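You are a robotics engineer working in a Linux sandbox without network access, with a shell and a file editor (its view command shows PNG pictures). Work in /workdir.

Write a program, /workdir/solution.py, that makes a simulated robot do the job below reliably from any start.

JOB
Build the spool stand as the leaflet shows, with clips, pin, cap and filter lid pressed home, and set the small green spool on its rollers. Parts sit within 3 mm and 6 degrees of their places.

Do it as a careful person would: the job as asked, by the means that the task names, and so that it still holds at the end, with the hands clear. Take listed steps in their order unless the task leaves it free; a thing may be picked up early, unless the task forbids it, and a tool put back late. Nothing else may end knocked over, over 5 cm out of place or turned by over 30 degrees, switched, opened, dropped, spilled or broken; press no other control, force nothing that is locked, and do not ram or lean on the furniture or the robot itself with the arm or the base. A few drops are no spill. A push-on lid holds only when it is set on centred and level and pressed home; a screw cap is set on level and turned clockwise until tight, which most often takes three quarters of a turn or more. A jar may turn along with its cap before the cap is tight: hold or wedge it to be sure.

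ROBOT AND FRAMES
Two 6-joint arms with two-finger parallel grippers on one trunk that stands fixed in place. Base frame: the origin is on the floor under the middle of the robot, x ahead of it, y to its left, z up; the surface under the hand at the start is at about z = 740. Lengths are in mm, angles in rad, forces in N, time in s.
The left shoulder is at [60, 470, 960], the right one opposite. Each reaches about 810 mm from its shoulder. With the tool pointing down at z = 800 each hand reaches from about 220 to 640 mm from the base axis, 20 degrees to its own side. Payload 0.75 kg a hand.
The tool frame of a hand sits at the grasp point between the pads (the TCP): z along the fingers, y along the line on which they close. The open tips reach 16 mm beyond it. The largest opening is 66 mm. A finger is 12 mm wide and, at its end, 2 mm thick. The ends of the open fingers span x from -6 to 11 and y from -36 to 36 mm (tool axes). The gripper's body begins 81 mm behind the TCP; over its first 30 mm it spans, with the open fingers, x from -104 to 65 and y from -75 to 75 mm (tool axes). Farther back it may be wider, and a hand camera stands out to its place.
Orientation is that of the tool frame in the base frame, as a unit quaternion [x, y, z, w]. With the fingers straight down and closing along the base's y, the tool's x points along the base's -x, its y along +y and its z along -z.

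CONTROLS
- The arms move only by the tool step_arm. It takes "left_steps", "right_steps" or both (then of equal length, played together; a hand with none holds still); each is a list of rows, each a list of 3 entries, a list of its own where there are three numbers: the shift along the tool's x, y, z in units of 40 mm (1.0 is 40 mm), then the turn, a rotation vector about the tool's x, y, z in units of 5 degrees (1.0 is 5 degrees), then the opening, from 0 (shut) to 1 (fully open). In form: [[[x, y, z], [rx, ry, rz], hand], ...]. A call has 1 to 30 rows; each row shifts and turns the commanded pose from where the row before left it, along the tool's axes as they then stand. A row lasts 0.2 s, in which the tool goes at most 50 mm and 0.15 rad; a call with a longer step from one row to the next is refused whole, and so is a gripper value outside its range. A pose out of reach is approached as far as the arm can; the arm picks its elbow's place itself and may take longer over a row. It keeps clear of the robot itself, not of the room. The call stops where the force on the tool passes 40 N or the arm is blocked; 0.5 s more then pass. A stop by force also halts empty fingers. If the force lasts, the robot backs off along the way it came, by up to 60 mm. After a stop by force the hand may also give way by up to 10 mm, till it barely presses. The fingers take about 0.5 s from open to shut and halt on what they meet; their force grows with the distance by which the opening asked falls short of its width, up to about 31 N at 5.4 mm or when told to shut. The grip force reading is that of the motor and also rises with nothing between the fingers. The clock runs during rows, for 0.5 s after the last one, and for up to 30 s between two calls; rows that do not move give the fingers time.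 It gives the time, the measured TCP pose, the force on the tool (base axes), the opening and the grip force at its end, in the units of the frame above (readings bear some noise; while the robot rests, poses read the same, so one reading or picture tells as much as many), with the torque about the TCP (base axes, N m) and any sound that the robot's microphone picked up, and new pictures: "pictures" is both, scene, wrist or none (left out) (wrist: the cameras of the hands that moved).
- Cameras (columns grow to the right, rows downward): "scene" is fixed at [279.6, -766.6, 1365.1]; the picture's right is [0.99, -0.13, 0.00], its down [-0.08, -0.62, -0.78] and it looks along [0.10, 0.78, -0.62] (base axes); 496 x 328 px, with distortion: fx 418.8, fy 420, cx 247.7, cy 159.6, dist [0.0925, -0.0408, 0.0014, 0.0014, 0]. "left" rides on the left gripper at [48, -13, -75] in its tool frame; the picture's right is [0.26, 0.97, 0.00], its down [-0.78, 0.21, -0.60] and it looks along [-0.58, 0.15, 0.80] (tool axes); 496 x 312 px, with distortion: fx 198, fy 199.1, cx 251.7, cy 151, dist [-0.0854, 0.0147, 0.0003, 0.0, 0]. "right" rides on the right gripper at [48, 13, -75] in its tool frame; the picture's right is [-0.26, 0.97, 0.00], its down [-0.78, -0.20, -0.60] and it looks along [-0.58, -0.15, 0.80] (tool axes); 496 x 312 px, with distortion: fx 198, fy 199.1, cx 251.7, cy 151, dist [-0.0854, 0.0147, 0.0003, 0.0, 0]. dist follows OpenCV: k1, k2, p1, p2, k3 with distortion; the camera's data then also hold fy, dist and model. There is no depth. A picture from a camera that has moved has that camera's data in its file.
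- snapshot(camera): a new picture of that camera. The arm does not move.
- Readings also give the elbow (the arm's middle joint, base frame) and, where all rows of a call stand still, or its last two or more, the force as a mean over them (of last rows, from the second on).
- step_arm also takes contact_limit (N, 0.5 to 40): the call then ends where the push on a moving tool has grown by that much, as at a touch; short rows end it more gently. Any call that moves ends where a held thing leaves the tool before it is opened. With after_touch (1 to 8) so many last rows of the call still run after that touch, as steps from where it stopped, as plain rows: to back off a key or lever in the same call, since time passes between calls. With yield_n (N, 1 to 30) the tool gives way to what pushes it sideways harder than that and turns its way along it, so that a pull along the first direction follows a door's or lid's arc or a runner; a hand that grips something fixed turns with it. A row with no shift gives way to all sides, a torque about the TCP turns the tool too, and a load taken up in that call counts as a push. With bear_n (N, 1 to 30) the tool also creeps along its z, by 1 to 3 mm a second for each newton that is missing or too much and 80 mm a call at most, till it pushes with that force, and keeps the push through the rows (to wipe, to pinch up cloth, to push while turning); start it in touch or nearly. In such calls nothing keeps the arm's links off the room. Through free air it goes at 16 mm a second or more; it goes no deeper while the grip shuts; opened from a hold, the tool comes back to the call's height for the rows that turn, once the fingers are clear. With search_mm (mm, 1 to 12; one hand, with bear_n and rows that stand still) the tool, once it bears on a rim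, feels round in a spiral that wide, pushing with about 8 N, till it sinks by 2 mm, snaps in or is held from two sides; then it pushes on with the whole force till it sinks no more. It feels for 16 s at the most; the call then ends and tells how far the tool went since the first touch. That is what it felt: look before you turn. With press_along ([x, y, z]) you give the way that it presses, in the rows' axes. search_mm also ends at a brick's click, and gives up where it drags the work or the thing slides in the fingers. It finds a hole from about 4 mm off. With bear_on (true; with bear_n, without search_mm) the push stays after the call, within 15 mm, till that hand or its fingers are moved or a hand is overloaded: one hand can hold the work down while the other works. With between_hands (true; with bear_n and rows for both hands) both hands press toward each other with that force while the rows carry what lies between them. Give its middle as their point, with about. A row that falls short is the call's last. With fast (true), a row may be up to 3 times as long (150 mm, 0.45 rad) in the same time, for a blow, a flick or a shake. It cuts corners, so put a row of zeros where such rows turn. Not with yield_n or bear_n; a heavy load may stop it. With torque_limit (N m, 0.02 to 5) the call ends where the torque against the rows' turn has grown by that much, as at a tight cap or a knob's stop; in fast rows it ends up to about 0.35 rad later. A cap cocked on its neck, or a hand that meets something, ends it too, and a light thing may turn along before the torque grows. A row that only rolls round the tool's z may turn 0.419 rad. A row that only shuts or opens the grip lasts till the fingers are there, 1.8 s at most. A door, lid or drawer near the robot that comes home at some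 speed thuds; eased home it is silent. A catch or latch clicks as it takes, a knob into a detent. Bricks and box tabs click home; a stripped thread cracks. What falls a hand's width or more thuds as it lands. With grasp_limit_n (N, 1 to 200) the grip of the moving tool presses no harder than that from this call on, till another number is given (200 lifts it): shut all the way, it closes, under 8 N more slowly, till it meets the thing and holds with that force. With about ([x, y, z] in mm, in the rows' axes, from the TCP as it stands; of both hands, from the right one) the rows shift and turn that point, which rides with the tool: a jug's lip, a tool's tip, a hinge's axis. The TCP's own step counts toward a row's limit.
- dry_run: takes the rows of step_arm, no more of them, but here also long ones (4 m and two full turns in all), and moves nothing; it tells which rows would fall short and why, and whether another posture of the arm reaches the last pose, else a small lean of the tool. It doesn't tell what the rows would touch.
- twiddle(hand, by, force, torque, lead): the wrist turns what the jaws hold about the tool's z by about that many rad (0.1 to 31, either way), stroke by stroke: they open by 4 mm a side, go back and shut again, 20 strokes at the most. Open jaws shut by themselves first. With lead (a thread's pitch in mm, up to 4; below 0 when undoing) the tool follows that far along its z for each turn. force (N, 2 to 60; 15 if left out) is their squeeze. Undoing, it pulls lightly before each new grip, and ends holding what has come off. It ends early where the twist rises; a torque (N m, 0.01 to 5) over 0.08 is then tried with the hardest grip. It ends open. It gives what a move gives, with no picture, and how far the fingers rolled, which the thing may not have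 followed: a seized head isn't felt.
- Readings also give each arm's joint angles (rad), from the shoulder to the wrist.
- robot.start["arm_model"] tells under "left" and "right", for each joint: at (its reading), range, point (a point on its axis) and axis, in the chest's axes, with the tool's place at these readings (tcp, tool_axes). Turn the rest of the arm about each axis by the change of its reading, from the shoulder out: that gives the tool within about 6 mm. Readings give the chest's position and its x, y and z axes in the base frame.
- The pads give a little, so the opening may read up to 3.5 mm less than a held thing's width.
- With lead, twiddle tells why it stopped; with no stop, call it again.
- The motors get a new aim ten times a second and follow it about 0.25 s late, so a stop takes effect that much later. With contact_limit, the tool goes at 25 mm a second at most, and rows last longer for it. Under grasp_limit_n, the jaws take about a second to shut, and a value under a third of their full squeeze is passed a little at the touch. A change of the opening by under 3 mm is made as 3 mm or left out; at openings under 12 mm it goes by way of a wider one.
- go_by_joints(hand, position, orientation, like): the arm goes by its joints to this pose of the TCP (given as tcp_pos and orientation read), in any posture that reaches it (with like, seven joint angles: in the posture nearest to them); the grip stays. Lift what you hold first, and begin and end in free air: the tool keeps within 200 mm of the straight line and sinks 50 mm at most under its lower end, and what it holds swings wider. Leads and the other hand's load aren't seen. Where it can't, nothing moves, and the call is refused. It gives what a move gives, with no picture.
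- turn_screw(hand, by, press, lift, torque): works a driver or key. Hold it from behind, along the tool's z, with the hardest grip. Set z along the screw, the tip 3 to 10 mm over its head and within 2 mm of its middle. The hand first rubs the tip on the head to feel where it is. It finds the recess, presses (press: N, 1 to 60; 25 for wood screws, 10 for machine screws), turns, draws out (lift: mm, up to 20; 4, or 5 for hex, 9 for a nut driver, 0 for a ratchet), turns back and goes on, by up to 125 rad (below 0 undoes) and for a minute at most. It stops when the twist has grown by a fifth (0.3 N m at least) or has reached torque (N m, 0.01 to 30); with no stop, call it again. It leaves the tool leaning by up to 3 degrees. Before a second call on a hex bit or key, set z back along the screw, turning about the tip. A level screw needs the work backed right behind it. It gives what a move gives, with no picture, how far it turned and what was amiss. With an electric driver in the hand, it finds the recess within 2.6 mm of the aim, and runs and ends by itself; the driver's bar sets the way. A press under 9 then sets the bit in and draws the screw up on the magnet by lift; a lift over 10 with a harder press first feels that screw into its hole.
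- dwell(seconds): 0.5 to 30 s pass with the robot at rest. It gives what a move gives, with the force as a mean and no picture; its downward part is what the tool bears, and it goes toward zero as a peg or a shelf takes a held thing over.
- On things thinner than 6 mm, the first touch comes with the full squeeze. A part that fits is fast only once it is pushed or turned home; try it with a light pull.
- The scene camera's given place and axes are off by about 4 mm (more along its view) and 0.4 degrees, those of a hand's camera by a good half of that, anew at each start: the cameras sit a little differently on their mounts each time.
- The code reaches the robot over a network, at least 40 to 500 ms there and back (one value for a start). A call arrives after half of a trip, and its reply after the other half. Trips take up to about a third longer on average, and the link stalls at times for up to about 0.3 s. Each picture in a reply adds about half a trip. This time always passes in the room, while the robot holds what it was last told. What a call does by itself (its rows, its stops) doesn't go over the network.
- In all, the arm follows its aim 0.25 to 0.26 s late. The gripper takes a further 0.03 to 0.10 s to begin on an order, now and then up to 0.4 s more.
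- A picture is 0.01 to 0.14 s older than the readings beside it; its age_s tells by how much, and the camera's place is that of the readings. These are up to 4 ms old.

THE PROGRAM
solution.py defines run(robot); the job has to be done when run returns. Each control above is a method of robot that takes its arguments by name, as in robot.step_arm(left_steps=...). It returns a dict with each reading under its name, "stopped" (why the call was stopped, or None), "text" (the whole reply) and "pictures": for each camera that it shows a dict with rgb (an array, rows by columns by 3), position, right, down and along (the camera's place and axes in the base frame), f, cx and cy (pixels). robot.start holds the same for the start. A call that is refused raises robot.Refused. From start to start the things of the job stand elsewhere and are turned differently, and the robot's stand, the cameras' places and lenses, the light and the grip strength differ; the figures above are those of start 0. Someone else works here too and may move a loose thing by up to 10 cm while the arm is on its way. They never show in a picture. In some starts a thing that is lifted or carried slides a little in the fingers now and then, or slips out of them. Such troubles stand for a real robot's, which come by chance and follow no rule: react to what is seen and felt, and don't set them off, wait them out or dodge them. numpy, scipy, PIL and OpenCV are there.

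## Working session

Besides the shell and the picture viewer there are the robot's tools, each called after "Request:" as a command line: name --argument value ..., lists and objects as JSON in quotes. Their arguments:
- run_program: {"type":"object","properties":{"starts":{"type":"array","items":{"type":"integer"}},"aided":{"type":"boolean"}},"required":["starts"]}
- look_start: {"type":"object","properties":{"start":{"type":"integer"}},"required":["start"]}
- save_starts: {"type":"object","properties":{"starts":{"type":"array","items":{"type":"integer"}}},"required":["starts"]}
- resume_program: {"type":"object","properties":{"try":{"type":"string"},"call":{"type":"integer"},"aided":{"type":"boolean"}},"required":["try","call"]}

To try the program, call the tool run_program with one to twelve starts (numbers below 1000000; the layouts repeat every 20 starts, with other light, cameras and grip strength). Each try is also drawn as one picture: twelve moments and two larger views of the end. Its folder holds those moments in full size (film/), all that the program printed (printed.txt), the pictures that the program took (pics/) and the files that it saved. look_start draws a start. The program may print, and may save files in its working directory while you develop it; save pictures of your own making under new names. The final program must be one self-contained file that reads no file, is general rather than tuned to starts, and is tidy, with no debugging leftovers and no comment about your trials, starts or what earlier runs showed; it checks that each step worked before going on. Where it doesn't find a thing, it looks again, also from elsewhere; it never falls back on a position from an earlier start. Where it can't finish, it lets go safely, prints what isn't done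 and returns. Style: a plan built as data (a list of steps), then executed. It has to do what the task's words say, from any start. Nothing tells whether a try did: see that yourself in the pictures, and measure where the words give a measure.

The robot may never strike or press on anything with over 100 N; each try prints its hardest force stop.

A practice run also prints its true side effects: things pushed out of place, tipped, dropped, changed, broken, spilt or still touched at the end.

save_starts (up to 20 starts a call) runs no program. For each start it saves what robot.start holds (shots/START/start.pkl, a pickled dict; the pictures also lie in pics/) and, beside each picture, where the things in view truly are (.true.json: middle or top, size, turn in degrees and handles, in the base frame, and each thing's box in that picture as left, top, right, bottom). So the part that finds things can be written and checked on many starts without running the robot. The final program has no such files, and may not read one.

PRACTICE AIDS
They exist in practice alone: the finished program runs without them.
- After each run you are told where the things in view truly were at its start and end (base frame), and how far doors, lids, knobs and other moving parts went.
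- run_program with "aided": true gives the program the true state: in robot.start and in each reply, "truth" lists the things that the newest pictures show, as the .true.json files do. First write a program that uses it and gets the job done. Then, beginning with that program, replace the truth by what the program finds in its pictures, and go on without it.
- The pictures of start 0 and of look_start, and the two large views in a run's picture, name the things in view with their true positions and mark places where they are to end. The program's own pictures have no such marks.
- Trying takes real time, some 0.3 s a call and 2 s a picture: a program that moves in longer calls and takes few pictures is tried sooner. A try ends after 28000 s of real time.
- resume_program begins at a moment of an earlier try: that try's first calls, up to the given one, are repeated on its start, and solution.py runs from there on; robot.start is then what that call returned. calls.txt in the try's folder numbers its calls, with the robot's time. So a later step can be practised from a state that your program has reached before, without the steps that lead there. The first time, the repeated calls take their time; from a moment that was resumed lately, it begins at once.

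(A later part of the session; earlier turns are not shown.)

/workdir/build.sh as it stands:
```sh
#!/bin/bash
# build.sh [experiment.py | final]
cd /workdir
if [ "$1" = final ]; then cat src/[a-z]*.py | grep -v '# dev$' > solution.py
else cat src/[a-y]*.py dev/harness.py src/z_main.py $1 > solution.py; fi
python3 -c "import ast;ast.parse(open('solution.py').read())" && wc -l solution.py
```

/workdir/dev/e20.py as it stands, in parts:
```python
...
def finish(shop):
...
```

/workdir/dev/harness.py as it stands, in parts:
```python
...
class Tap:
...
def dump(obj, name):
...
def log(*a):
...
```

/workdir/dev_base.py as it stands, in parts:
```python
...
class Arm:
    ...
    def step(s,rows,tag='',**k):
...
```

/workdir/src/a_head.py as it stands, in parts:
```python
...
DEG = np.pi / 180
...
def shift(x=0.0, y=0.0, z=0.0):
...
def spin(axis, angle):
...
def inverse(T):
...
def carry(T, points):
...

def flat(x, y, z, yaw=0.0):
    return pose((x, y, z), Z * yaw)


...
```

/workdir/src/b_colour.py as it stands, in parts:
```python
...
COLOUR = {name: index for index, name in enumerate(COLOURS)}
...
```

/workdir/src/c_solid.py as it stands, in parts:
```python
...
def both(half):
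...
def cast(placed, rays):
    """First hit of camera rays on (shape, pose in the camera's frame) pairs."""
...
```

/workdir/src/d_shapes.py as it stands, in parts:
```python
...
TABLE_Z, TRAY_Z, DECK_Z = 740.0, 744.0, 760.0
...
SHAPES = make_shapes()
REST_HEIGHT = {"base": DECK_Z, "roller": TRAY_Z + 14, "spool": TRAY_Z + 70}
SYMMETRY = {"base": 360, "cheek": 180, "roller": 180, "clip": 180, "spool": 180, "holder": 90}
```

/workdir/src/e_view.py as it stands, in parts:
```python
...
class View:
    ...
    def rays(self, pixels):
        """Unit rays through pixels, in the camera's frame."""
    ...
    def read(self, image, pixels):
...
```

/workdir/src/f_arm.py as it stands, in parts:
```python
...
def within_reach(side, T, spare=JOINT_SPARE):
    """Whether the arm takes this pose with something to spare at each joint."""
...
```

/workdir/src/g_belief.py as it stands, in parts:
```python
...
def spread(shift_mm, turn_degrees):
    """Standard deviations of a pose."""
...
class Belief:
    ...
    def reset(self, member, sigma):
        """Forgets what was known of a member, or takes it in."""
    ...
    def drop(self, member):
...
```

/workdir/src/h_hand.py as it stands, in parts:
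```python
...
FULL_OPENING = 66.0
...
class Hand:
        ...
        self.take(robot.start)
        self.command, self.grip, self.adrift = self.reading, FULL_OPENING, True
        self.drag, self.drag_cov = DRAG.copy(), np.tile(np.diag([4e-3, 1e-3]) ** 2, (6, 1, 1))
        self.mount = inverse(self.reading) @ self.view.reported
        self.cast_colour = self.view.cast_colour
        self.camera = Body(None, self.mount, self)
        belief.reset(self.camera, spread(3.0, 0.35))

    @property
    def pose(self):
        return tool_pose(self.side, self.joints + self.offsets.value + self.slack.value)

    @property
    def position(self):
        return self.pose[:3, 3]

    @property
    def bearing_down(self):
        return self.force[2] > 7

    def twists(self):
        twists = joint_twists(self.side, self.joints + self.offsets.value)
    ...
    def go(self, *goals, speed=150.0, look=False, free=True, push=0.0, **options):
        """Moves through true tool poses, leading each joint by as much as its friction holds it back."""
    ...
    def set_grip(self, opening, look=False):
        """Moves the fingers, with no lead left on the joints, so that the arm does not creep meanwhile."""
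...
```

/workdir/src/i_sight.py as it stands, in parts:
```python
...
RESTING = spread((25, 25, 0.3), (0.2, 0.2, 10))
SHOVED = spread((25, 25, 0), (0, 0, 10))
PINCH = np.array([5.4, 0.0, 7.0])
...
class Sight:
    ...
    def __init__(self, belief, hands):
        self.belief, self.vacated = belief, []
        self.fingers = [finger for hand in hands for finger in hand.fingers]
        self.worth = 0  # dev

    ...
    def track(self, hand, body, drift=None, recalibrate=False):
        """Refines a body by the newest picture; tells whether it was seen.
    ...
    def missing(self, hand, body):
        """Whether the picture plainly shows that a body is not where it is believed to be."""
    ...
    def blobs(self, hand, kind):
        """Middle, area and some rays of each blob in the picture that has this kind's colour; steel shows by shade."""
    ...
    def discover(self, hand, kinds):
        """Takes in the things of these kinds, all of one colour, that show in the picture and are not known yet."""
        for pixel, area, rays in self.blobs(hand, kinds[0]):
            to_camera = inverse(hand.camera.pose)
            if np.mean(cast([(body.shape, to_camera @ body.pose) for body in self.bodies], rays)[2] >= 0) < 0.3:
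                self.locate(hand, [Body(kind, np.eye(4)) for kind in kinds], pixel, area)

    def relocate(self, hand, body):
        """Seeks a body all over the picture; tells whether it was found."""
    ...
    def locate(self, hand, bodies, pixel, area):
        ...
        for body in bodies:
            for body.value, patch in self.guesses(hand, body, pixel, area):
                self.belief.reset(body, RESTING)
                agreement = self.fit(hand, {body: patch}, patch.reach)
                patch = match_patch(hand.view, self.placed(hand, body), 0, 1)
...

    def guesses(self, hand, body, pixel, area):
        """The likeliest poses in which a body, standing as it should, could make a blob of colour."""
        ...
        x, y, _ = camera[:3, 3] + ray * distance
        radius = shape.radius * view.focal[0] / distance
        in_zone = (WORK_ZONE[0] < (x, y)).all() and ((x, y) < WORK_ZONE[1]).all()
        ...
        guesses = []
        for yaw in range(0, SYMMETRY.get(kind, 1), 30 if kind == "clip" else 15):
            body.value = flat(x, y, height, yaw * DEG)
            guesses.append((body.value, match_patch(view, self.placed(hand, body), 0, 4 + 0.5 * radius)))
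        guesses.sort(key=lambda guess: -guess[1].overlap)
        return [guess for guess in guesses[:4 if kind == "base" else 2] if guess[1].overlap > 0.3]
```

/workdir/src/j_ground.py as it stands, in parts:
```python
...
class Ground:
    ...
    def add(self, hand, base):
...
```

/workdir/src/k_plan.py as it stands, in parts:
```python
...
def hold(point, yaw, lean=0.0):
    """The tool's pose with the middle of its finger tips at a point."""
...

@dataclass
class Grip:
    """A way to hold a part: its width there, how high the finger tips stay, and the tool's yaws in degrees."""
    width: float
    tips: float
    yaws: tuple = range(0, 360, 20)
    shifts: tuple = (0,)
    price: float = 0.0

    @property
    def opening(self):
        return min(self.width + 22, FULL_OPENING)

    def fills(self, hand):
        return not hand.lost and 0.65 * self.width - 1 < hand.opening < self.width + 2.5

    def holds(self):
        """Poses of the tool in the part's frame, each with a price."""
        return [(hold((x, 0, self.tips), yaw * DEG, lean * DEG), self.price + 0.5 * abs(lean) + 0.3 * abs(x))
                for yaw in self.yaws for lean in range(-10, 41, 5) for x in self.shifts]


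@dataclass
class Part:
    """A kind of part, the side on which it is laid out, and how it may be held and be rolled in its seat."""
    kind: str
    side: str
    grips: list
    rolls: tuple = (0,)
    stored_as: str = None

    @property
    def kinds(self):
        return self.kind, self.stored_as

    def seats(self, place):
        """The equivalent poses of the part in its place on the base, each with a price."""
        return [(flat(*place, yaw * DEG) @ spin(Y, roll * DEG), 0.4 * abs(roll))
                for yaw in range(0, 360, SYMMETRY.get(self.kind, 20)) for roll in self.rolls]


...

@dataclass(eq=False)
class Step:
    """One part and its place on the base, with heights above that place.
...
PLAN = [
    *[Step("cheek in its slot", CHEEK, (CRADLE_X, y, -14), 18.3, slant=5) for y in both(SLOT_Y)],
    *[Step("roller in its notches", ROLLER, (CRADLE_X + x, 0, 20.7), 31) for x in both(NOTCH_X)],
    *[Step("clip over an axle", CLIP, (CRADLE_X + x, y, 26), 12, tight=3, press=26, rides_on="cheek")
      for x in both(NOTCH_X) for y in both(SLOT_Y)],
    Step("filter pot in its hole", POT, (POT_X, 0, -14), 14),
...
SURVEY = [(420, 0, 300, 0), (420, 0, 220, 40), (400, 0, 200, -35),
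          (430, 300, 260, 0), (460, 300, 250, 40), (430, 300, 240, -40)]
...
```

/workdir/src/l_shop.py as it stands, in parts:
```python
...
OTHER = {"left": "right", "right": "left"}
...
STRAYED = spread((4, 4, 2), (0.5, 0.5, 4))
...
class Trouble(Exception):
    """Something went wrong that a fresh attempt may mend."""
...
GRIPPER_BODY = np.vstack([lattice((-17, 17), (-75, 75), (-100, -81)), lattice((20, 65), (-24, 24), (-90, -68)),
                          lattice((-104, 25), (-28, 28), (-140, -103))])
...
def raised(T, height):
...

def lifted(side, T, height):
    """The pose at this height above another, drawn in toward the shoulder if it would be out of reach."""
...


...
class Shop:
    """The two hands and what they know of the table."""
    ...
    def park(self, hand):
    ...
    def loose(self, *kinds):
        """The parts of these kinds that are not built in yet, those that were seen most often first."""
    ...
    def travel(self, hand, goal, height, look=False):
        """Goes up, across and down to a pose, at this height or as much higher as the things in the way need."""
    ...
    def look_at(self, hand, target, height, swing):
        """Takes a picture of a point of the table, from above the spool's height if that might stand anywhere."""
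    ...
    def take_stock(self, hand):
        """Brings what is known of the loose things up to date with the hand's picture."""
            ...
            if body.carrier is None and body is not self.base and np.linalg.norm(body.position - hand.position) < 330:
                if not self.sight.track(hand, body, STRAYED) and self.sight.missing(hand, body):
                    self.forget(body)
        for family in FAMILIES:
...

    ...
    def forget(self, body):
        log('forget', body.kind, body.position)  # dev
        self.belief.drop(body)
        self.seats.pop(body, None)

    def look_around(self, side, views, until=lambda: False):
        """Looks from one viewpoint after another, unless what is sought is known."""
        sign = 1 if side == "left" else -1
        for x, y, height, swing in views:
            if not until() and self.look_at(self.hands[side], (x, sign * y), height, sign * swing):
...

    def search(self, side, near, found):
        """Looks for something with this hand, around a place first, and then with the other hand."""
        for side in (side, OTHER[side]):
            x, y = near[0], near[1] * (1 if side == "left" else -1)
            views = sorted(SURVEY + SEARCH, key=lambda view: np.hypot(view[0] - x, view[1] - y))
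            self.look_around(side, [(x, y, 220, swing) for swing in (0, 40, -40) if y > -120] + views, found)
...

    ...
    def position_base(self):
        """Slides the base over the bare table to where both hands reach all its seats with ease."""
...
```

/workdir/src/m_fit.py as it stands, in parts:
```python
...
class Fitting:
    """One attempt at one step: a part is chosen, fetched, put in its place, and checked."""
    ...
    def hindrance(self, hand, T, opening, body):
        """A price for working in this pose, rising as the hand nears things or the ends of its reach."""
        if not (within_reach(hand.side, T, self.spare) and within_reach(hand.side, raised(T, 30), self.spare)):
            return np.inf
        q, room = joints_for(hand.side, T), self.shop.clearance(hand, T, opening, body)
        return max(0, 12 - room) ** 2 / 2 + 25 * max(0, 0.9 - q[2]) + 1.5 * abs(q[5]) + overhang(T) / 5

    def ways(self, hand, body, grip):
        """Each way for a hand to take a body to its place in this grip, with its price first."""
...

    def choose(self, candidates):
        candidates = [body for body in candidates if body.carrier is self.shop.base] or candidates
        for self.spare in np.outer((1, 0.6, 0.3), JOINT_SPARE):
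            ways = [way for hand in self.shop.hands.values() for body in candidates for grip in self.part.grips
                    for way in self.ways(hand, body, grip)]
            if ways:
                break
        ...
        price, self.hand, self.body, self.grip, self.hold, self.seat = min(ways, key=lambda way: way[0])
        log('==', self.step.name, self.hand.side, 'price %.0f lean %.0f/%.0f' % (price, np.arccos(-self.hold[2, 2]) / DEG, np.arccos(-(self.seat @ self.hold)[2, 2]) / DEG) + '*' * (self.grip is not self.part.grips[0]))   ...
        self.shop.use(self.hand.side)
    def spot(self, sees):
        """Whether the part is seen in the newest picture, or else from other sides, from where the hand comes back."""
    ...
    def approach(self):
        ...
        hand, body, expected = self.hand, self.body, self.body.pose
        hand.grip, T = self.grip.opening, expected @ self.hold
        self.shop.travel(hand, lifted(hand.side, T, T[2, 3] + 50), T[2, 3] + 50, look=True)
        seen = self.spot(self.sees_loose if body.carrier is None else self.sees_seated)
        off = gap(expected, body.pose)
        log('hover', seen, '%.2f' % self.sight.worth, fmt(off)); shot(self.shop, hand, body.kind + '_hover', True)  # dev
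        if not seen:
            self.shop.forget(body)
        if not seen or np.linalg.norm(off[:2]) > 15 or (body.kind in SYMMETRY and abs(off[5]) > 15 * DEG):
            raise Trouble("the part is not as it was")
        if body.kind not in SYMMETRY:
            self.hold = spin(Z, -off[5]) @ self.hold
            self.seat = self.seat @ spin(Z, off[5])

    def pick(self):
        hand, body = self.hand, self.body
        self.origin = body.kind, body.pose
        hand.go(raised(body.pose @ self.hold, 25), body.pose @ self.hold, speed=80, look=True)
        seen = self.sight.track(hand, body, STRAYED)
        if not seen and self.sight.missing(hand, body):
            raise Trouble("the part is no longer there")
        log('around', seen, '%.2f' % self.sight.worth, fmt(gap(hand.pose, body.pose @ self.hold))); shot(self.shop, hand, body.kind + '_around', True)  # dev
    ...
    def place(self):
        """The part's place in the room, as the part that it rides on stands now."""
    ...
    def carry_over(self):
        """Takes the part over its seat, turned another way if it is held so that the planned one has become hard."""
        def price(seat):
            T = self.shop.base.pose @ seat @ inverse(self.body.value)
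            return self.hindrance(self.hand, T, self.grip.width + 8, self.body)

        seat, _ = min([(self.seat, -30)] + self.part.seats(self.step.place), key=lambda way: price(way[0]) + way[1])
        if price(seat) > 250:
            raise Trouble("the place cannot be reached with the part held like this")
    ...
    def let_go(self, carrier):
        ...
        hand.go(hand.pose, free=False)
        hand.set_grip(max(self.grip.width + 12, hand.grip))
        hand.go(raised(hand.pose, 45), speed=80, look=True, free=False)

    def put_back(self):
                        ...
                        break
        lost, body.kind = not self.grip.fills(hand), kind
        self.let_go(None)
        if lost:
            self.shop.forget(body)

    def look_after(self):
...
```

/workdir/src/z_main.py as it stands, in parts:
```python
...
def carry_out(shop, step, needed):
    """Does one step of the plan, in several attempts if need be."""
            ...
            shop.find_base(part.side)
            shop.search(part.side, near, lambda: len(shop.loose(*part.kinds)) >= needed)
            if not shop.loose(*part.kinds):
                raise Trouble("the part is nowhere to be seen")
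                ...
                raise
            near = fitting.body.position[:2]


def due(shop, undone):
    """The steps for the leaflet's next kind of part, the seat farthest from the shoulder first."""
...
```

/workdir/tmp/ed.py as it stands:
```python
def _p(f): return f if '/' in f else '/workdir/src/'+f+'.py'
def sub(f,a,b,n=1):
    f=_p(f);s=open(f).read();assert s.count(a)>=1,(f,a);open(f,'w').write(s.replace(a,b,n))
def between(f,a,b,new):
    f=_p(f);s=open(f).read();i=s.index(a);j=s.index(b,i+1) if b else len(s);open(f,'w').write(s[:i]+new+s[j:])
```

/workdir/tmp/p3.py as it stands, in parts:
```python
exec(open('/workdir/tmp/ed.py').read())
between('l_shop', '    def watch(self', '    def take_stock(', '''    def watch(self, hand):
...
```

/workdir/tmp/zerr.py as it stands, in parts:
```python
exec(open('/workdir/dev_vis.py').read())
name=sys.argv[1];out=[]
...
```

View /workdir/tmp/m.png

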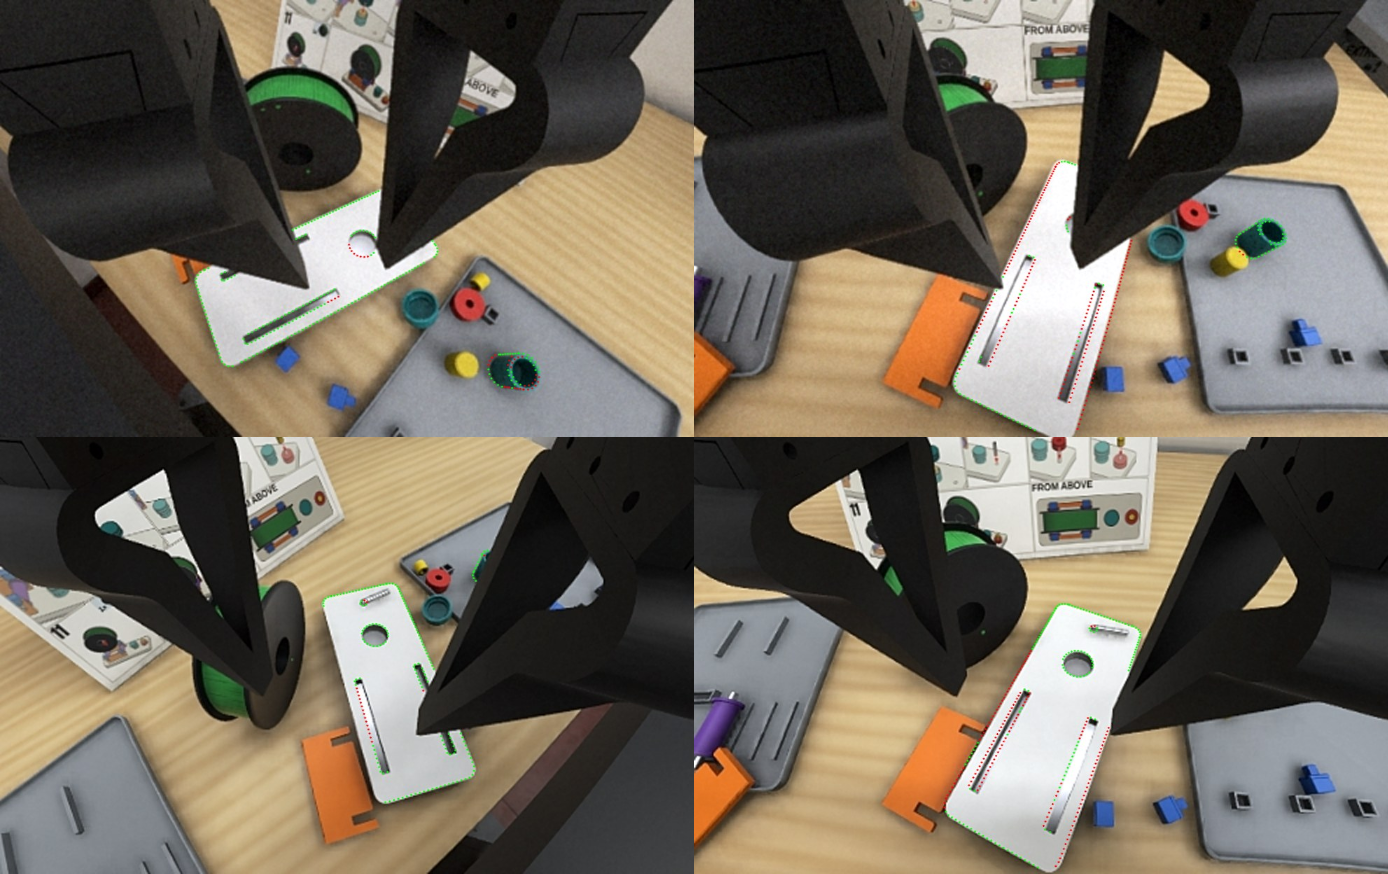

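```bash
cd /workdir && python3 - <<'E'
exec(open('tmp/ed.py').read())
# shapes
sub('d_shapes','''REST_HEIGHT = {"base": DECK_Z, "roller": TRAY_Z + 14, "spool": TRAY_Z + 70}
''','')
sub('d_shapes','''"spool": 180, "holder": 90}
''','''"spool": 180, "holder": 90}
# The attitudes, besides the upright one, in which a part that has fallen tends to lie.
TOPPLED = {"cheek": [spin(X, 90 * DEG)], "clip": [spin(X, 90 * DEG), spin(Y, 90 * DEG)], "wad": [spin(Y, 90 * DEG)],
           "spool": [spin(X, angle * DEG) for angle in (90, 70)]}
''')
sub('a_head','''def flat(x''','''def tilt(T):
    """The angle between a pose's z axis and the vertical."""
    return np.arccos(np.clip(T[2, 2], -1, 1))


def flat(x''')
# sight
sub('i_sight','''SHOVED = ''','''FALLEN = spread((25, 25, 7), (3, 3, 10))
SHOVED = ''')
sub('i_sight','self.belief, self.vacated = belief, []','self.belief, self.vacated, self.fallen = belief, [], set()')
sub('i_sight','''        for pixel, area, rays in self.blobs(hand, kinds[0]):
            to_camera = inverse(hand.camera.pose)
            if np.mean(cast([(body.shape, to_camera @ body.pose) for body in self.bodies], rays)[2] >= 0) < 0.3:
''','''        for pixel, area, rays in self.blobs(hand, kinds[0]):
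            to_camera = inverse(hand.camera.pose)
            _, _, owner, colour = cast([(body.shape, to_camera @ body.pose) for body in self.bodies], rays)
            explained = colour == COLOUR[SHAPES[kinds[0]].colour] if self.fallen & set(kinds) else owner >= 0
            if explained.mean() < 0.3:
''')
sub('i_sight','''            for body.value, patch in self.guesses(hand, body, pixel, area):
                self.belief.reset(body, RESTING)
''','''            fallen = body.kind in self.fallen
            for body.value, patch in [guess for attitude in [np.eye(4)] + TOPPLED.get(body.kind, []) * fallen
                                      for guess in self.guesses(hand, body, attitude, pixel, area)]:
                self.belief.reset(body, FALLEN if fallen else RESTING)
''')
between('i_sight','    def guesses(self','        radius = shape.radius * view','''    def guesses(self, hand, body, attitude, pixel, area):
        """The likeliest poses in which a body, resting in this attitude, could make a blob of colour."""
        kind, shape, view, camera = body.kind, body.shape, hand.view, hand.camera.pose
        height = (TABLE_Z if kind == "base" else TRAY_Z) - carry(attitude, shape.corners)[:, 2].min()
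        bulk = carry(attitude, shape.solids[0].at[2, 3] * Z)
        ray = camera[:3, :3] @ view.rays(pixel)
        distance = (height + bulk[2] - camera[2, 3]) / min(ray[2], -1e-3)
        x, y, _ = camera[:3, 3] + ray * distance
''')
sub('i_sight','''        for yaw in range(0, SYMMETRY.get(kind, 1), 30 if kind == "clip" else 15):
            body.value = flat(x, y, height, yaw * DEG)
''','''        for yaw in range(0, 360 if tilt(attitude) else SYMMETRY.get(kind, 1), 30 if kind == "clip" else 15):
            body.value = flat(x, y, height, yaw * DEG) @ shift(*-bulk[:2]) @ attitude
''')
sub('i_sight','guesses[:4 if kind == "base" else 2]','guesses[:4 if kind == "base" or tilt(attitude) else 2]')
# plan
between('k_plan','@dataclass\nclass Grip','@dataclass(eq=False)\nclass Step','''@dataclass
class Grip:
    """A way to hold a part: its width there, how high the finger tips stay, and the tool's angles in degrees.

    The tips may be shifted along the part's x, and go deeper along the tool's z; the fingers open wider by room.
    """
    width: float
    tips: float
    yaws: tuple = range(0, 360, 20)
    shifts: tuple = (0,)
    price: float = 0.0
    leans: tuple = range(-10, 41, 5)
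    rolls: tuple = (0,)
    deeper: float = 0.0
    room: float = 22.0

    @property
    def opening(self):
        return min(self.width + self.room, FULL_OPENING)

    def fills(self, hand):
        return not hand.lost and 0.65 * self.width - 1 < hand.opening < self.width + 2.5

    def holds(self):
        """Poses of the tool in the part's frame, each with a price."""
        return [(spin(Y, roll * DEG) @ hold((x, 0, self.tips), yaw * DEG, lean * DEG) @ shift(z=self.deeper),
                 self.price + 0.5 * abs(lean) + 0.3 * abs(x))
                for yaw in self.yaws for lean in self.leans for x in self.shifts for roll in self.rolls]


@dataclass
class Part:
    """A kind of part: the side on which it is laid out, its grips as it stands and as it lies, its rolls in its seat."""
    kind: str
    side: str
    grips: list
    rescues: list = ()
    rolls: tuple = (0,)
    stored_as: str = None

    @property
    def kinds(self):
        return self.kind, self.stored_as

    def seats(self, place):
        """The equivalent poses of the part in its place on the base."""
        return [flat(*place, yaw * DEG) @ spin(Y, roll * DEG)
                for yaw in range(0, 360, SYMMETRY.get(self.kind, 20)) for roll in self.rolls]


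LENGTHWISE, CROSSWISE, ALL_ROUND = (0, 180), (90, 270), range(0, 360, 15)
STEEP = range(-60, -34, 5)
CHEEK = Part("cheek", "left", [Grip(7.6, 33, LENGTHWISE, (0, -12, 12))],
             [Grip(7.1, 41, CROSSWISE, both(46), leans=STEEP, room=6)])
ROLLER = Part("roller", "left", [Grip(22, -6, CROSSWISE)], rolls=range(-30, 31, 5))
CLIP = Part("clip", "right", [Grip(14, 13.5, LENGTHWISE), Grip(17.6, 17, CROSSWISE, price=12)],
            [Grip(14, 16.5, LENGTHWISE, leans=STEEP, deeper=3), Grip(17.6, 18.5, CROSSWISE, leans=STEEP, deeper=2)])
POT = Part("pot", "right", [Grip(30, 20)])
WAD = Part("wad", "right", [Grip(22, 21)], [Grip(22, 22, LENGTHWISE, leans=STEEP, deeper=3)])
LID = Part("lid", "right", [Grip(36, 5)])
PIN = Part("pin", "right", [Grip(8, 17)], stored_as="holder")
PULLEY = Part("pulley", "right", [Grip(32, 2.5)])
CAP = Part("cap", "right", [Grip(16, 4.5)])
SPOOL = Part("spool", "left", [Grip(45, 30, LENGTHWISE)],
             [Grip(52, 0, CROSSWISE, (44,), leans=(-90, -80, 80, 90), rolls=ALL_ROUND[::2], deeper=-7, room=14)],
             rolls=ALL_ROUND)


''')
# shop
sub('l_shop','''def lifted(side''','''def drawn_back(T, distance):
    return T @ shift(z=-distance)


def lifted(side''')
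sub('l_shop','''                if not self.sight.track(hand, body, STRAYED) and self.sight.missing(hand, body):
''','''                drift = SHOVED if body.kind == "spool" else STRAYED
                if not self.sight.track(hand, body, drift) and self.sight.missing(hand, body):
''')
sub('l_shop','''        self.belief.drop(body)
        self.seats.pop(body, None)
''','''        self.belief.drop(body)
        self.seats.pop(body, None)

    def knows(self, count, kinds):
        """Whether so many loose parts are known; one that may have fallen anyhow needs a second sighting."""
        return count <= sum(body.sightings > 0 or body.kind not in self.sight.fallen for body in self.loose(*kinds))
''')
sub('l_shop','''        for side in (side, OTHER[side]):
            x, y = near[0], near[1] * (1 if side == "left" else -1)
''','''        for side in (side, OTHER[side]):
            x, y = near[0], near[1] * (1 if side == "left" else -1)
''')
sub('l_shop','''    def look_around(self''','''    def review(self, hand, place):
        """Has a fresh look at what is around a place."""
        if self.look_at(hand, place, 220, 0):
            self.take_stock(hand)

    def look_around(self''')
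# fitting
between('m_fit','        if not (within_reach(hand.side, T, self.spare)','        q, room =','''        if not all(within_reach(hand.side, pose_, self.spare) for pose_ in (T, raised(T, 30), drawn_back(T, 30))):
            return np.inf
        if carry(T, GRIPPER_BODY)[:, 2].min() < TRAY_Z + 14:
            return np.inf
''')
between('m_fit','    def ways(self','    def choose(','''    def seat_price(self, hand, T, grip, body):
        return self.hindrance(hand, T, grip.width + 8, body) + 0.4 * (np.pi - tilt(T)) / DEG

    def ways(self, hand, body):
        """Each way for a hand to take a body to its place, with its price first."""
        seats = self.part.seats(self.step.place)
        for grip in self.part.grips if body.upright else self.part.rescues:
            prices = {}
            for held, price in grip.holds():
                price += self.hindrance(hand, body.pose @ held, grip.opening, body)
                for seat in seats if np.isfinite(price) else []:
                    T = self.shop.base.pose @ seat @ held
                    key = tuple(np.round(T.ravel(), 2))
                    if key not in prices:
                        prices[key] = self.seat_price(hand, T, grip, body)
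                    if np.isfinite(prices[key]):
                        yield price + prices[key], hand, body, grip, held, seat

''')
sub('k_plan','self.price + 0.5 * abs(lean) + 0.3 * abs(x)','self.price + 0.1 * abs(lean) + 0.3 * abs(x)')
sub('m_fit','''            ways = [way for hand in self.shop.hands.values() for body in candidates for grip in self.part.grips
                    for way in self.ways(hand, body, grip)]
''','''            ways = [way for hand in self.shop.hands.values() for body in candidates for way in self.ways(hand, body)]
''')
sub('m_fit',"np.arccos(-self.hold[2, 2]) / DEG, np.arccos(-(self.seat @ self.hold)[2, 2]) / DEG)","np.arccos(-(self.body.pose @ self.hold)[2, 2]) / DEG, np.arccos(-(self.seat @ self.hold)[2, 2]) / DEG)")
between('m_fit','        hand.grip, T = self.grip.opening','        seen = self.spot(','''        hand.grip, T = self.grip.opening, drawn_back(expected @ self.hold, 50)
        self.shop.travel(hand, lifted(hand.side, T, T[2, 3]), T[2, 3], look=True)
''')
between('m_fit','        if not seen:\n            self.shop.forget','    def pick(','''        if not seen:
            self.lose(fell=body.carrier is not None)
        round_ = body.kind not in SYMMETRY and body.upright
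        if not seen or np.linalg.norm(off[:2]) > 7 or (abs(off[5]) > 8 * DEG and not round_):
            raise Trouble("the part is not as it was")
        if round_:
            self.hold = spin(Z, -off[5]) @ self.hold
            self.seat = self.seat @ spin(Z, off[5])

    def lose(self, fell):
        self.shop.forget(self.body)
        if fell:
            self.sight.fallen.add(self.part.kind)

''')
sub('m_fit','hand.go(raised(body.pose @ self.hold, 25), body.pose','hand.go(drawn_back(body.pose @ self.hold, 25), body.pose')
between('m_fit','        def price(seat):','        if price(seat) > 250','''        def price(seat):
            return self.seat_price(self.hand, self.shop.base.pose @ seat @ inverse(self.body.value), self.grip, self.body)

        seat = min([self.seat] + self.part.seats(self.step.place), key=lambda way: price(way) - 30 * (way is self.seat))
''')
sub('m_fit','''        hand.set_grip(max(self.grip.width + 12, hand.grip))
        hand.go(raised(hand.pose, 45), speed=80''','''        hand.set_grip(max(self.grip.width + min(self.grip.room, 12), hand.grip))
        hand.go(drawn_back(hand.pose, 45), speed=80''')
sub('m_fit','''        if lost:
            self.shop.forget(body)
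''','''        if lost:
            self.lose(fell=lifted_)
''')
sub('m_fit','''        lost, body.kind = not self.grip.fills(hand), kind
''','''        lost, lifted_, body.kind = not self.grip.fills(hand), body.carrier is hand, kind
''')
sub('g_belief','''    @property
    def shape(self):''','''    @property
    def upright(self):
        return tilt(self.pose) < 45 * DEG

    @property
    def shape(self):''')
between('z_main','            shop.search(part.side, near','            if not shop.loose','''            shop.search(part.side, near, partial(shop.knows, needed, part.kinds))
''')
sub('z_main','''            near = fitting.body.position[:2]
''','''            near = fitting.body.position[:2]
            shop.review(fitting.hand, near)
''')
E
grep -n "REST_HEIGHT" src/* dev_vis.py; ./build.sh
```

```text
dev_vis.py:10:            if t['name'] in NAMES: T[(t['name'],tuple(t['centre']))]=(NAMES[t['name']],flat(*t['centre'][:2],REST_HEIGHT.get(NAMES[t['name']],744),t['yaw']*DEG))
2255 solution.py
```

```bash
cd /workdir && python3 - <<'E'
exec(open('tmp/ed.py').read())
sub('m_fit','self.lose(fell=body.carrier is not None)','self.lose()')
sub('m_fit','self.lose(fell=lifted_)','self.lose()')
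sub('m_fit','lost, lifted_, body.kind = not self.grip.fills(hand), body.carrier is hand, kind','lost, body.kind = not self.grip.fills(hand), kind')
between('m_fit','    def lose(self','    def pick(','''    def lose(self):
        self.shop.forget(self.body)
        self.sight.fallen.add(self.part.kind)

''')
sub('/workdir/dev_vis.py','REST_HEIGHT.get','{"base":760,"roller":758,"spool":814}.get')
E
cat > dev/drop.py <<'E'

# drops chosen parts in mid-carry (first attempt only); goes on after a failed step
ARMED = []
_getattr = Tap.__getattr__
def _ga(self, name):
    f = _getattr(self, name)
    if name != "step_arm":
        return f
    def call(**k):
        key = [x for x in k if x.endswith('_steps')][0]
        if ARMED and key == ARMED[0][0] + '_steps' and len(k[key]) > 4:
            side, width, frac = ARMED.pop()
            i = int(frac * (len(k[key]) - 2))
            for row in k[key][i:]:
                row[2] = min(1.0, (width + 14) / 66)
            log('DROP row', i, 'of', len(k[key]))
        return f(**k)
    return call
Tap.__getattr__ = _ga
COUNT = Counter()
RNG = []
_bring = Fitting.bring
def bring(self):
    if self.attempt == 1:
        COUNT[self.part.kind] += 1
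        if COUNT[self.part.kind] in DROPS.get(self.part.kind, ()) and self.body.sightings >= 0 and self.grip in self.part.grips:
            ARMED[:] = [(self.hand.side, self.grip.width, RNG[0].uniform(*SPAN))]
    _bring(self)
Fitting.bring = bring
_choose = Fitting.choose
def choose(self, candidates):
    _choose(self, candidates)
    T = [t for t in self.hand.reply.get('truth') or [] if 'tray' not in t['name'] and 'base' not in t['name']]
Fitting.choose = choose
_pick = Fitting.pick
def pick(self):
    T = [t for t in self.hand.reply.get('truth') or [] if 'tray' not in t['name'] and 'base' not in t['name']]
    if T and self.body.kind in self.sight.fallen:
        c = carry(self.body.pose, self.body.shape.middle)
        t = min(T, key=lambda t: np.linalg.norm(np.array(t['centre']) - c))
        log('fallen', self.body.kind, c, 'tilt %.0f' % (tilt(self.body.pose) / DEG), 'true', t['centre'], t['tilt'])
    _pick(self)
Fitting.pick = pick
SPAN = (0.2, 0.8)
KINDS = None
def run(robot):
    robot = Tap(robot)
    RNG[:] = [np.random.default_rng(int(robot.start['left_tcp_pos'][0] * 10) + SEED)]
    COUNT.clear()
    shop, undone = Shop(robot), [s for s in PLAN if KINDS is None or s.part.kind in KINDS]
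    for side in ("right", "left"):
        shop.look_around(side, SURVEY)
    shop.position_base()
    while undone:
        dump(shop, 'ck%03d.pkl' % robot.calls)
        steps = due(shop, undone)
        try:
            carry_out(shop, steps[0], len(steps))
        except Trouble as t:
            print('FAILED', steps[0].name, t)
            if steps[0].part.kind in ('cheek', 'roller'):
                break
        undone.remove(steps[0])
    for hand in shop.hands.values():
        shop.park(hand)
    finish(shop)
SEED = 0
E
cat > tmp/d1.py <<'E'
DROPS = {"cheek": (1,)}
KINDS = ("cheek",)
E
./build.sh "dev/drop.py tmp/d1.py"
```

```text
2323 solution.py
```

Request:
run_program --starts '[400,402,405,408]' --aided true

```text
start 400: the program ran to its end; ended at 333 s after 145 calls; force stops 0; side effects: none; picture: runs/040_start400/film.png
truly, at the start (base frame, mm): spool stand base middle [432.0, 56.0, 750.0], turned 91.0 degrees; side cheek middle [369.0, 394.0, 770.0], turned -84.0 degrees; spool roller middle [399.0, 308.0, 758.0], turned -84.0 degrees; side cheek middle [429.0, 400.0, 770.0], turned -84.0 degrees; spool roller middle [405.0, 253.0, 758.0], turned -84.0 degrees; filter pot middle [434.0, -185.0, 761.0], turned -75.0 degrees; filter wad middle [452.0, -253.0, 759.0], turned -75.0 degrees; guide pulley middle [524.0, -234.0, 751.0], turned -75.0 degrees; small green spool middle [519.0, 357.0, 814.0], turned -84.0 degrees; axle clip middle [360.0, -199.0, 756.0], turned -75.0 degrees; axle clip middle [374.0, -252.0, 756.0], turned -75.0 degrees; axle clip middle [388.0, -305.0, 756.0], turned -75.0 degrees; axle clip middle [402.0, -358.0, 756.0], turned -75.0 degrees; filter lid middle [471.0, -325.0, 752.0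], turned -75.0 degrees; pulley pin middle [507.0, -166.0, 764.0], turned -75.0 degrees; pin cap middle [543.0, -306.0, 751.0], turned -75.0 degrees
truly, at the end (base frame, mm): spool stand base middle [424.0, -14.0, 750.0], turned -24.0 degrees; side cheek middle [304.0, 354.0, 744.0], turned -84.0 degrees; spool roller middle [398.0, 307.0, 758.0], turned -83.0 degrees; side cheek middle [367.0, -26.0, 772.0], turned -24.0 degrees; spool roller middle [404.0, 253.0, 758.0], turned -84.0 degrees; filter pot middle [434.0, -185.0, 761.0], turned -75.0 degrees; guide pulley middle [524.0, -234.0, 751.0], turned -75.0 degrees; small green spool middle [518.0, 357.0, 814.0], turned -84.0 degrees; axle clip middle [360.0, -199.0, 756.0], turned -75.0 degrees; axle clip middle [374.0, -252.0, 756.0], turned -75.0 degrees; axle clip middle [388.0, -305.0, 756.0], turned -75.0 degrees; axle clip middle [402.0, -358.0, 756.0], turned -75.0 degrees; filter lid middle [471.0, -325.0, 752.0], turned -75.0 degrees; pin cap middle [543.0, -306.0, 751.0], turned -75.0 degrees; spool stand parts tray middle [459.0, 349.0, 746.0], turned -84.0 degrees; spool stand fittings tray middle [459.0, -261.0, 748.0], turned -75.0 degrees

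start 402: the program ran to its end; ended at 193 s after 80 calls; force stops 0; side effects: none; picture: runs/040_start402/film.png
truly, at the start (base frame, mm): spool stand base middle [427.0, 53.0, 750.0], turned 108.0 degrees; side cheek middle [290.0, 416.0, 770.0], turned -85.0 degrees; spool roller middle [317.0, 329.0, 758.0], turned -85.0 degrees; side cheek middle [350.0, 421.0, 770.0], turned -85.0 degrees; spool roller middle [322.0, 274.0, 758.0], turned -85.0 degrees; filter pot middle [350.0, -186.0, 761.0], turned -94.0 degrees; filter wad middle [345.0, -256.0, 759.0], turned -94.0 degrees; guide pulley middle [420.0, -261.0, 751.0], turned -94.0 degrees; small green spool middle [439.0, 375.0, 814.0], turned -85.0 degrees; axle clip middle [275.0, -177.0, 756.0], turned -94.0 degrees; axle clip middle [272.0, -231.0, 756.0], turned -94.0 degrees; axle clip middle [268.0, -286.0, 756.0], turned -94.0 degrees; axle clip middle [265.0, -341.0, 756.0], turned -94.0 degrees; filter lid middle [341.0, -331.0, 752.0], turned -94.0 degrees; pulley pin middle [425.0, -191.0, 764.0], turned -94.0 degrees; pin cap middle [415.0, -336.0, 751.0], turned -94.0 degrees
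truly, at the end (base frame, mm): spool stand base middle [335.0, 3.0, 750.0], turned -17.0 degrees; side cheek middle [279.0, -15.0, 772.0], turned -17.0 degrees; spool roller middle [317.0, 329.0, 758.0], turned -85.0 degrees; side cheek middle [299.0, 50.0, 772.0], turned 163.0 degrees; spool roller middle [322.0, 274.0, 758.0], turned -85.0 degrees; filter pot middle [350.0, -186.0, 761.0], turned -94.0 degrees; filter wad middle [345.0, -256.0, 759.0], turned -94.0 degrees; guide pulley middle [420.0, -261.0, 751.0], turned -94.0 degrees; small green spool middle [439.0, 375.0, 814.0], turned -85.0 degrees; axle clip middle [275.0, -177.0, 756.0], turned -94.0 degrees; axle clip middle [272.0, -231.0, 756.0], turned -94.0 degrees; axle clip middle [268.0, -286.0, 756.0], turned -94.0 degrees; axle clip middle [265.0, -341.0, 756.0], turned -94.0 degrees; filter lid middle [341.0, -331.0, 752.0], turned -94.0 degrees; pulley pin middle [425.0, -191.0, 764.0], turned -94.0 degrees; pin cap middle [415.0, -336.0, 751.0], turned -94.0 degrees

start 405: the program ran to its end; ended at 223 s after 88 calls; force stops 0; side effects: none; picture: runs/040_start405/film.png
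truly, at the start (base frame, mm): spool stand base middle [409.0, 137.0, 750.0], turned -95.0 degrees; side cheek middle [311.0, 520.0, 770.0], turned -86.0 degrees; spool roller middle [337.0, 432.0, 758.0], turned -86.0 degrees; side cheek middle [371.0, 524.0, 770.0], turned -86.0 degrees; spool roller middle [341.0, 378.0, 758.0], turned -86.0 degrees; filter pot middle [420.0, -88.0, 761.0], turned -87.0 degrees; filter wad middle [424.0, -158.0, 759.0], turned -87.0 degrees; guide pulley middle [498.0, -154.0, 751.0], turned -87.0 degrees; small green spool middle [460.0, 476.0, 814.0], turned -86.0 degrees; axle clip middle [345.0, -87.0, 756.0], turned -87.0 degrees; axle clip middle [348.0, -142.0, 756.0], turned -87.0 degrees; axle clip middle [350.0, -197.0, 756.0], turned -87.0 degrees; axle clip middle [353.0, -252.0, 756.0], turned -87.0 degrees; filter lid middle [427.0, -233.0, 752.0], turned -87.0 degrees; pulley pin middle [495.0, -84.0, 764.0], turned -87.0 degrees; pin cap middle [502.0, -229.0, 751.0], turned -87.0 degrees
truly, at the end (base frame, mm): spool stand base middle [361.0, 8.0, 750.0], turned -2.0 degrees; side cheek middle [315.0, 43.0, 772.0], turned -2.0 degrees; spool roller middle [337.0, 432.0, 758.0], turned -86.0 degrees; side cheek middle [312.0, -25.0, 772.0], turned 178.0 degrees; spool roller middle [341.0, 378.0, 758.0], turned -86.0 degrees; filter pot middle [420.0, -93.0, 761.0], turned -88.0 degrees; filter wad middle [423.0, -163.0, 759.0], turned -88.0 degrees; guide pulley middle [498.0, -160.0, 751.0], turned -88.0 degrees; small green spool middle [460.0, 476.0, 814.0], turned -86.0 degrees; axle clip middle [344.0, -92.0, 756.0], turned -88.0 degrees; axle clip middle [347.0, -147.0, 756.0], turned -88.0 degrees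; axle clip middle [349.0, -201.0, 756.0], turned -88.0 degrees; axle clip middle [351.0, -256.0, 756.0], turned -88.0 degrees; filter lid middle [426.0, -238.0, 752.0], turned -88.0 degrees; pulley pin middle [494.0, -90.0, 764.0], turned -88.0 degrees; pin cap middle [501.0, -235.0, 751.0], turned -88.0 degrees

start 408: the program ran to its end; ended at 363 s after 165 calls; force stops 0; side effects: none; picture: runs/040_start408/film.png
truly, at the start (base frame, mm): spool stand base middle [447.0, 13.0, 750.0], turned 153.0 degrees; side cheek middle [361.0, 335.0, 770.0], turned -80.0 degrees; spool roller middle [396.0, 251.0, 758.0], turned -80.0 degrees; side cheek middle [420.0, 346.0, 770.0], turned -80.0 degrees; spool roller middle [406.0, 197.0, 758.0], turned -80.0 degrees; filter pot middle [433.0, -193.0, 761.0], turned -82.0 degrees; filter wad middle [442.0, -263.0, 759.0], turned -82.0 degrees; guide pulley middle [517.0, -253.0, 751.0], turned -82.0 degrees; small green spool middle [513.0, 309.0, 814.0], turned -80.0 degrees; axle clip middle [358.0, -198.0, 756.0], turned -82.0 degrees; axle clip middle [365.0, -253.0, 756.0], turned -82.0 degrees; axle clip middle [373.0, -307.0, 756.0], turned -82.0 degrees; axle clip middle [380.0, -362.0, 756.0], turned -82.0 degrees; filter lid middle [452.0, -337.0, 752.0], turned -82.0 degrees; pulley pin middle [507.0, -183.0, 764.0], turned -82.0 degrees; pin cap middle [527.0, -327.0, 751.0], turned -82.0 degrees
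truly, at the end (base frame, mm): spool stand base middle [426.0, -14.0, 750.0], turned -46.0 degrees; side cheek middle [296.0, 302.0, 744.0], turned -78.0 degrees; spool roller middle [396.0, 249.0, 758.0], turned -80.0 degrees; side cheek middle [368.0, -3.0, 772.0], turned -46.0 degrees; spool roller middle [406.0, 197.0, 758.0], turned -80.0 degrees; filter pot middle [433.0, -193.0, 761.0], turned -82.0 degrees; filter wad middle [442.0, -263.0, 759.0], turned -82.0 degrees; guide pulley middle [517.0, -253.0, 751.0], turned -82.0 degrees; small green spool middle [513.0, 309.0, 814.0], turned -80.0 degrees; axle clip middle [358.0, -198.0, 756.0], turned -82.0 degrees; axle clip middle [365.0, -253.0, 756.0], turned -82.0 degrees; axle clip middle [373.0, -307.0, 756.0], turned -82.0 degrees; axle clip middle [380.0, -362.0, 756.0], turned -82.0 degrees; filter lid middle [452.0, -337.0, 752.0], turned -82.0 degrees; pulley pin middle [507.0, -183.0, 764.0], turned -82.0 degrees; pin cap middle [527.0, -327.0, 751.0], turned -82.0 degrees
```

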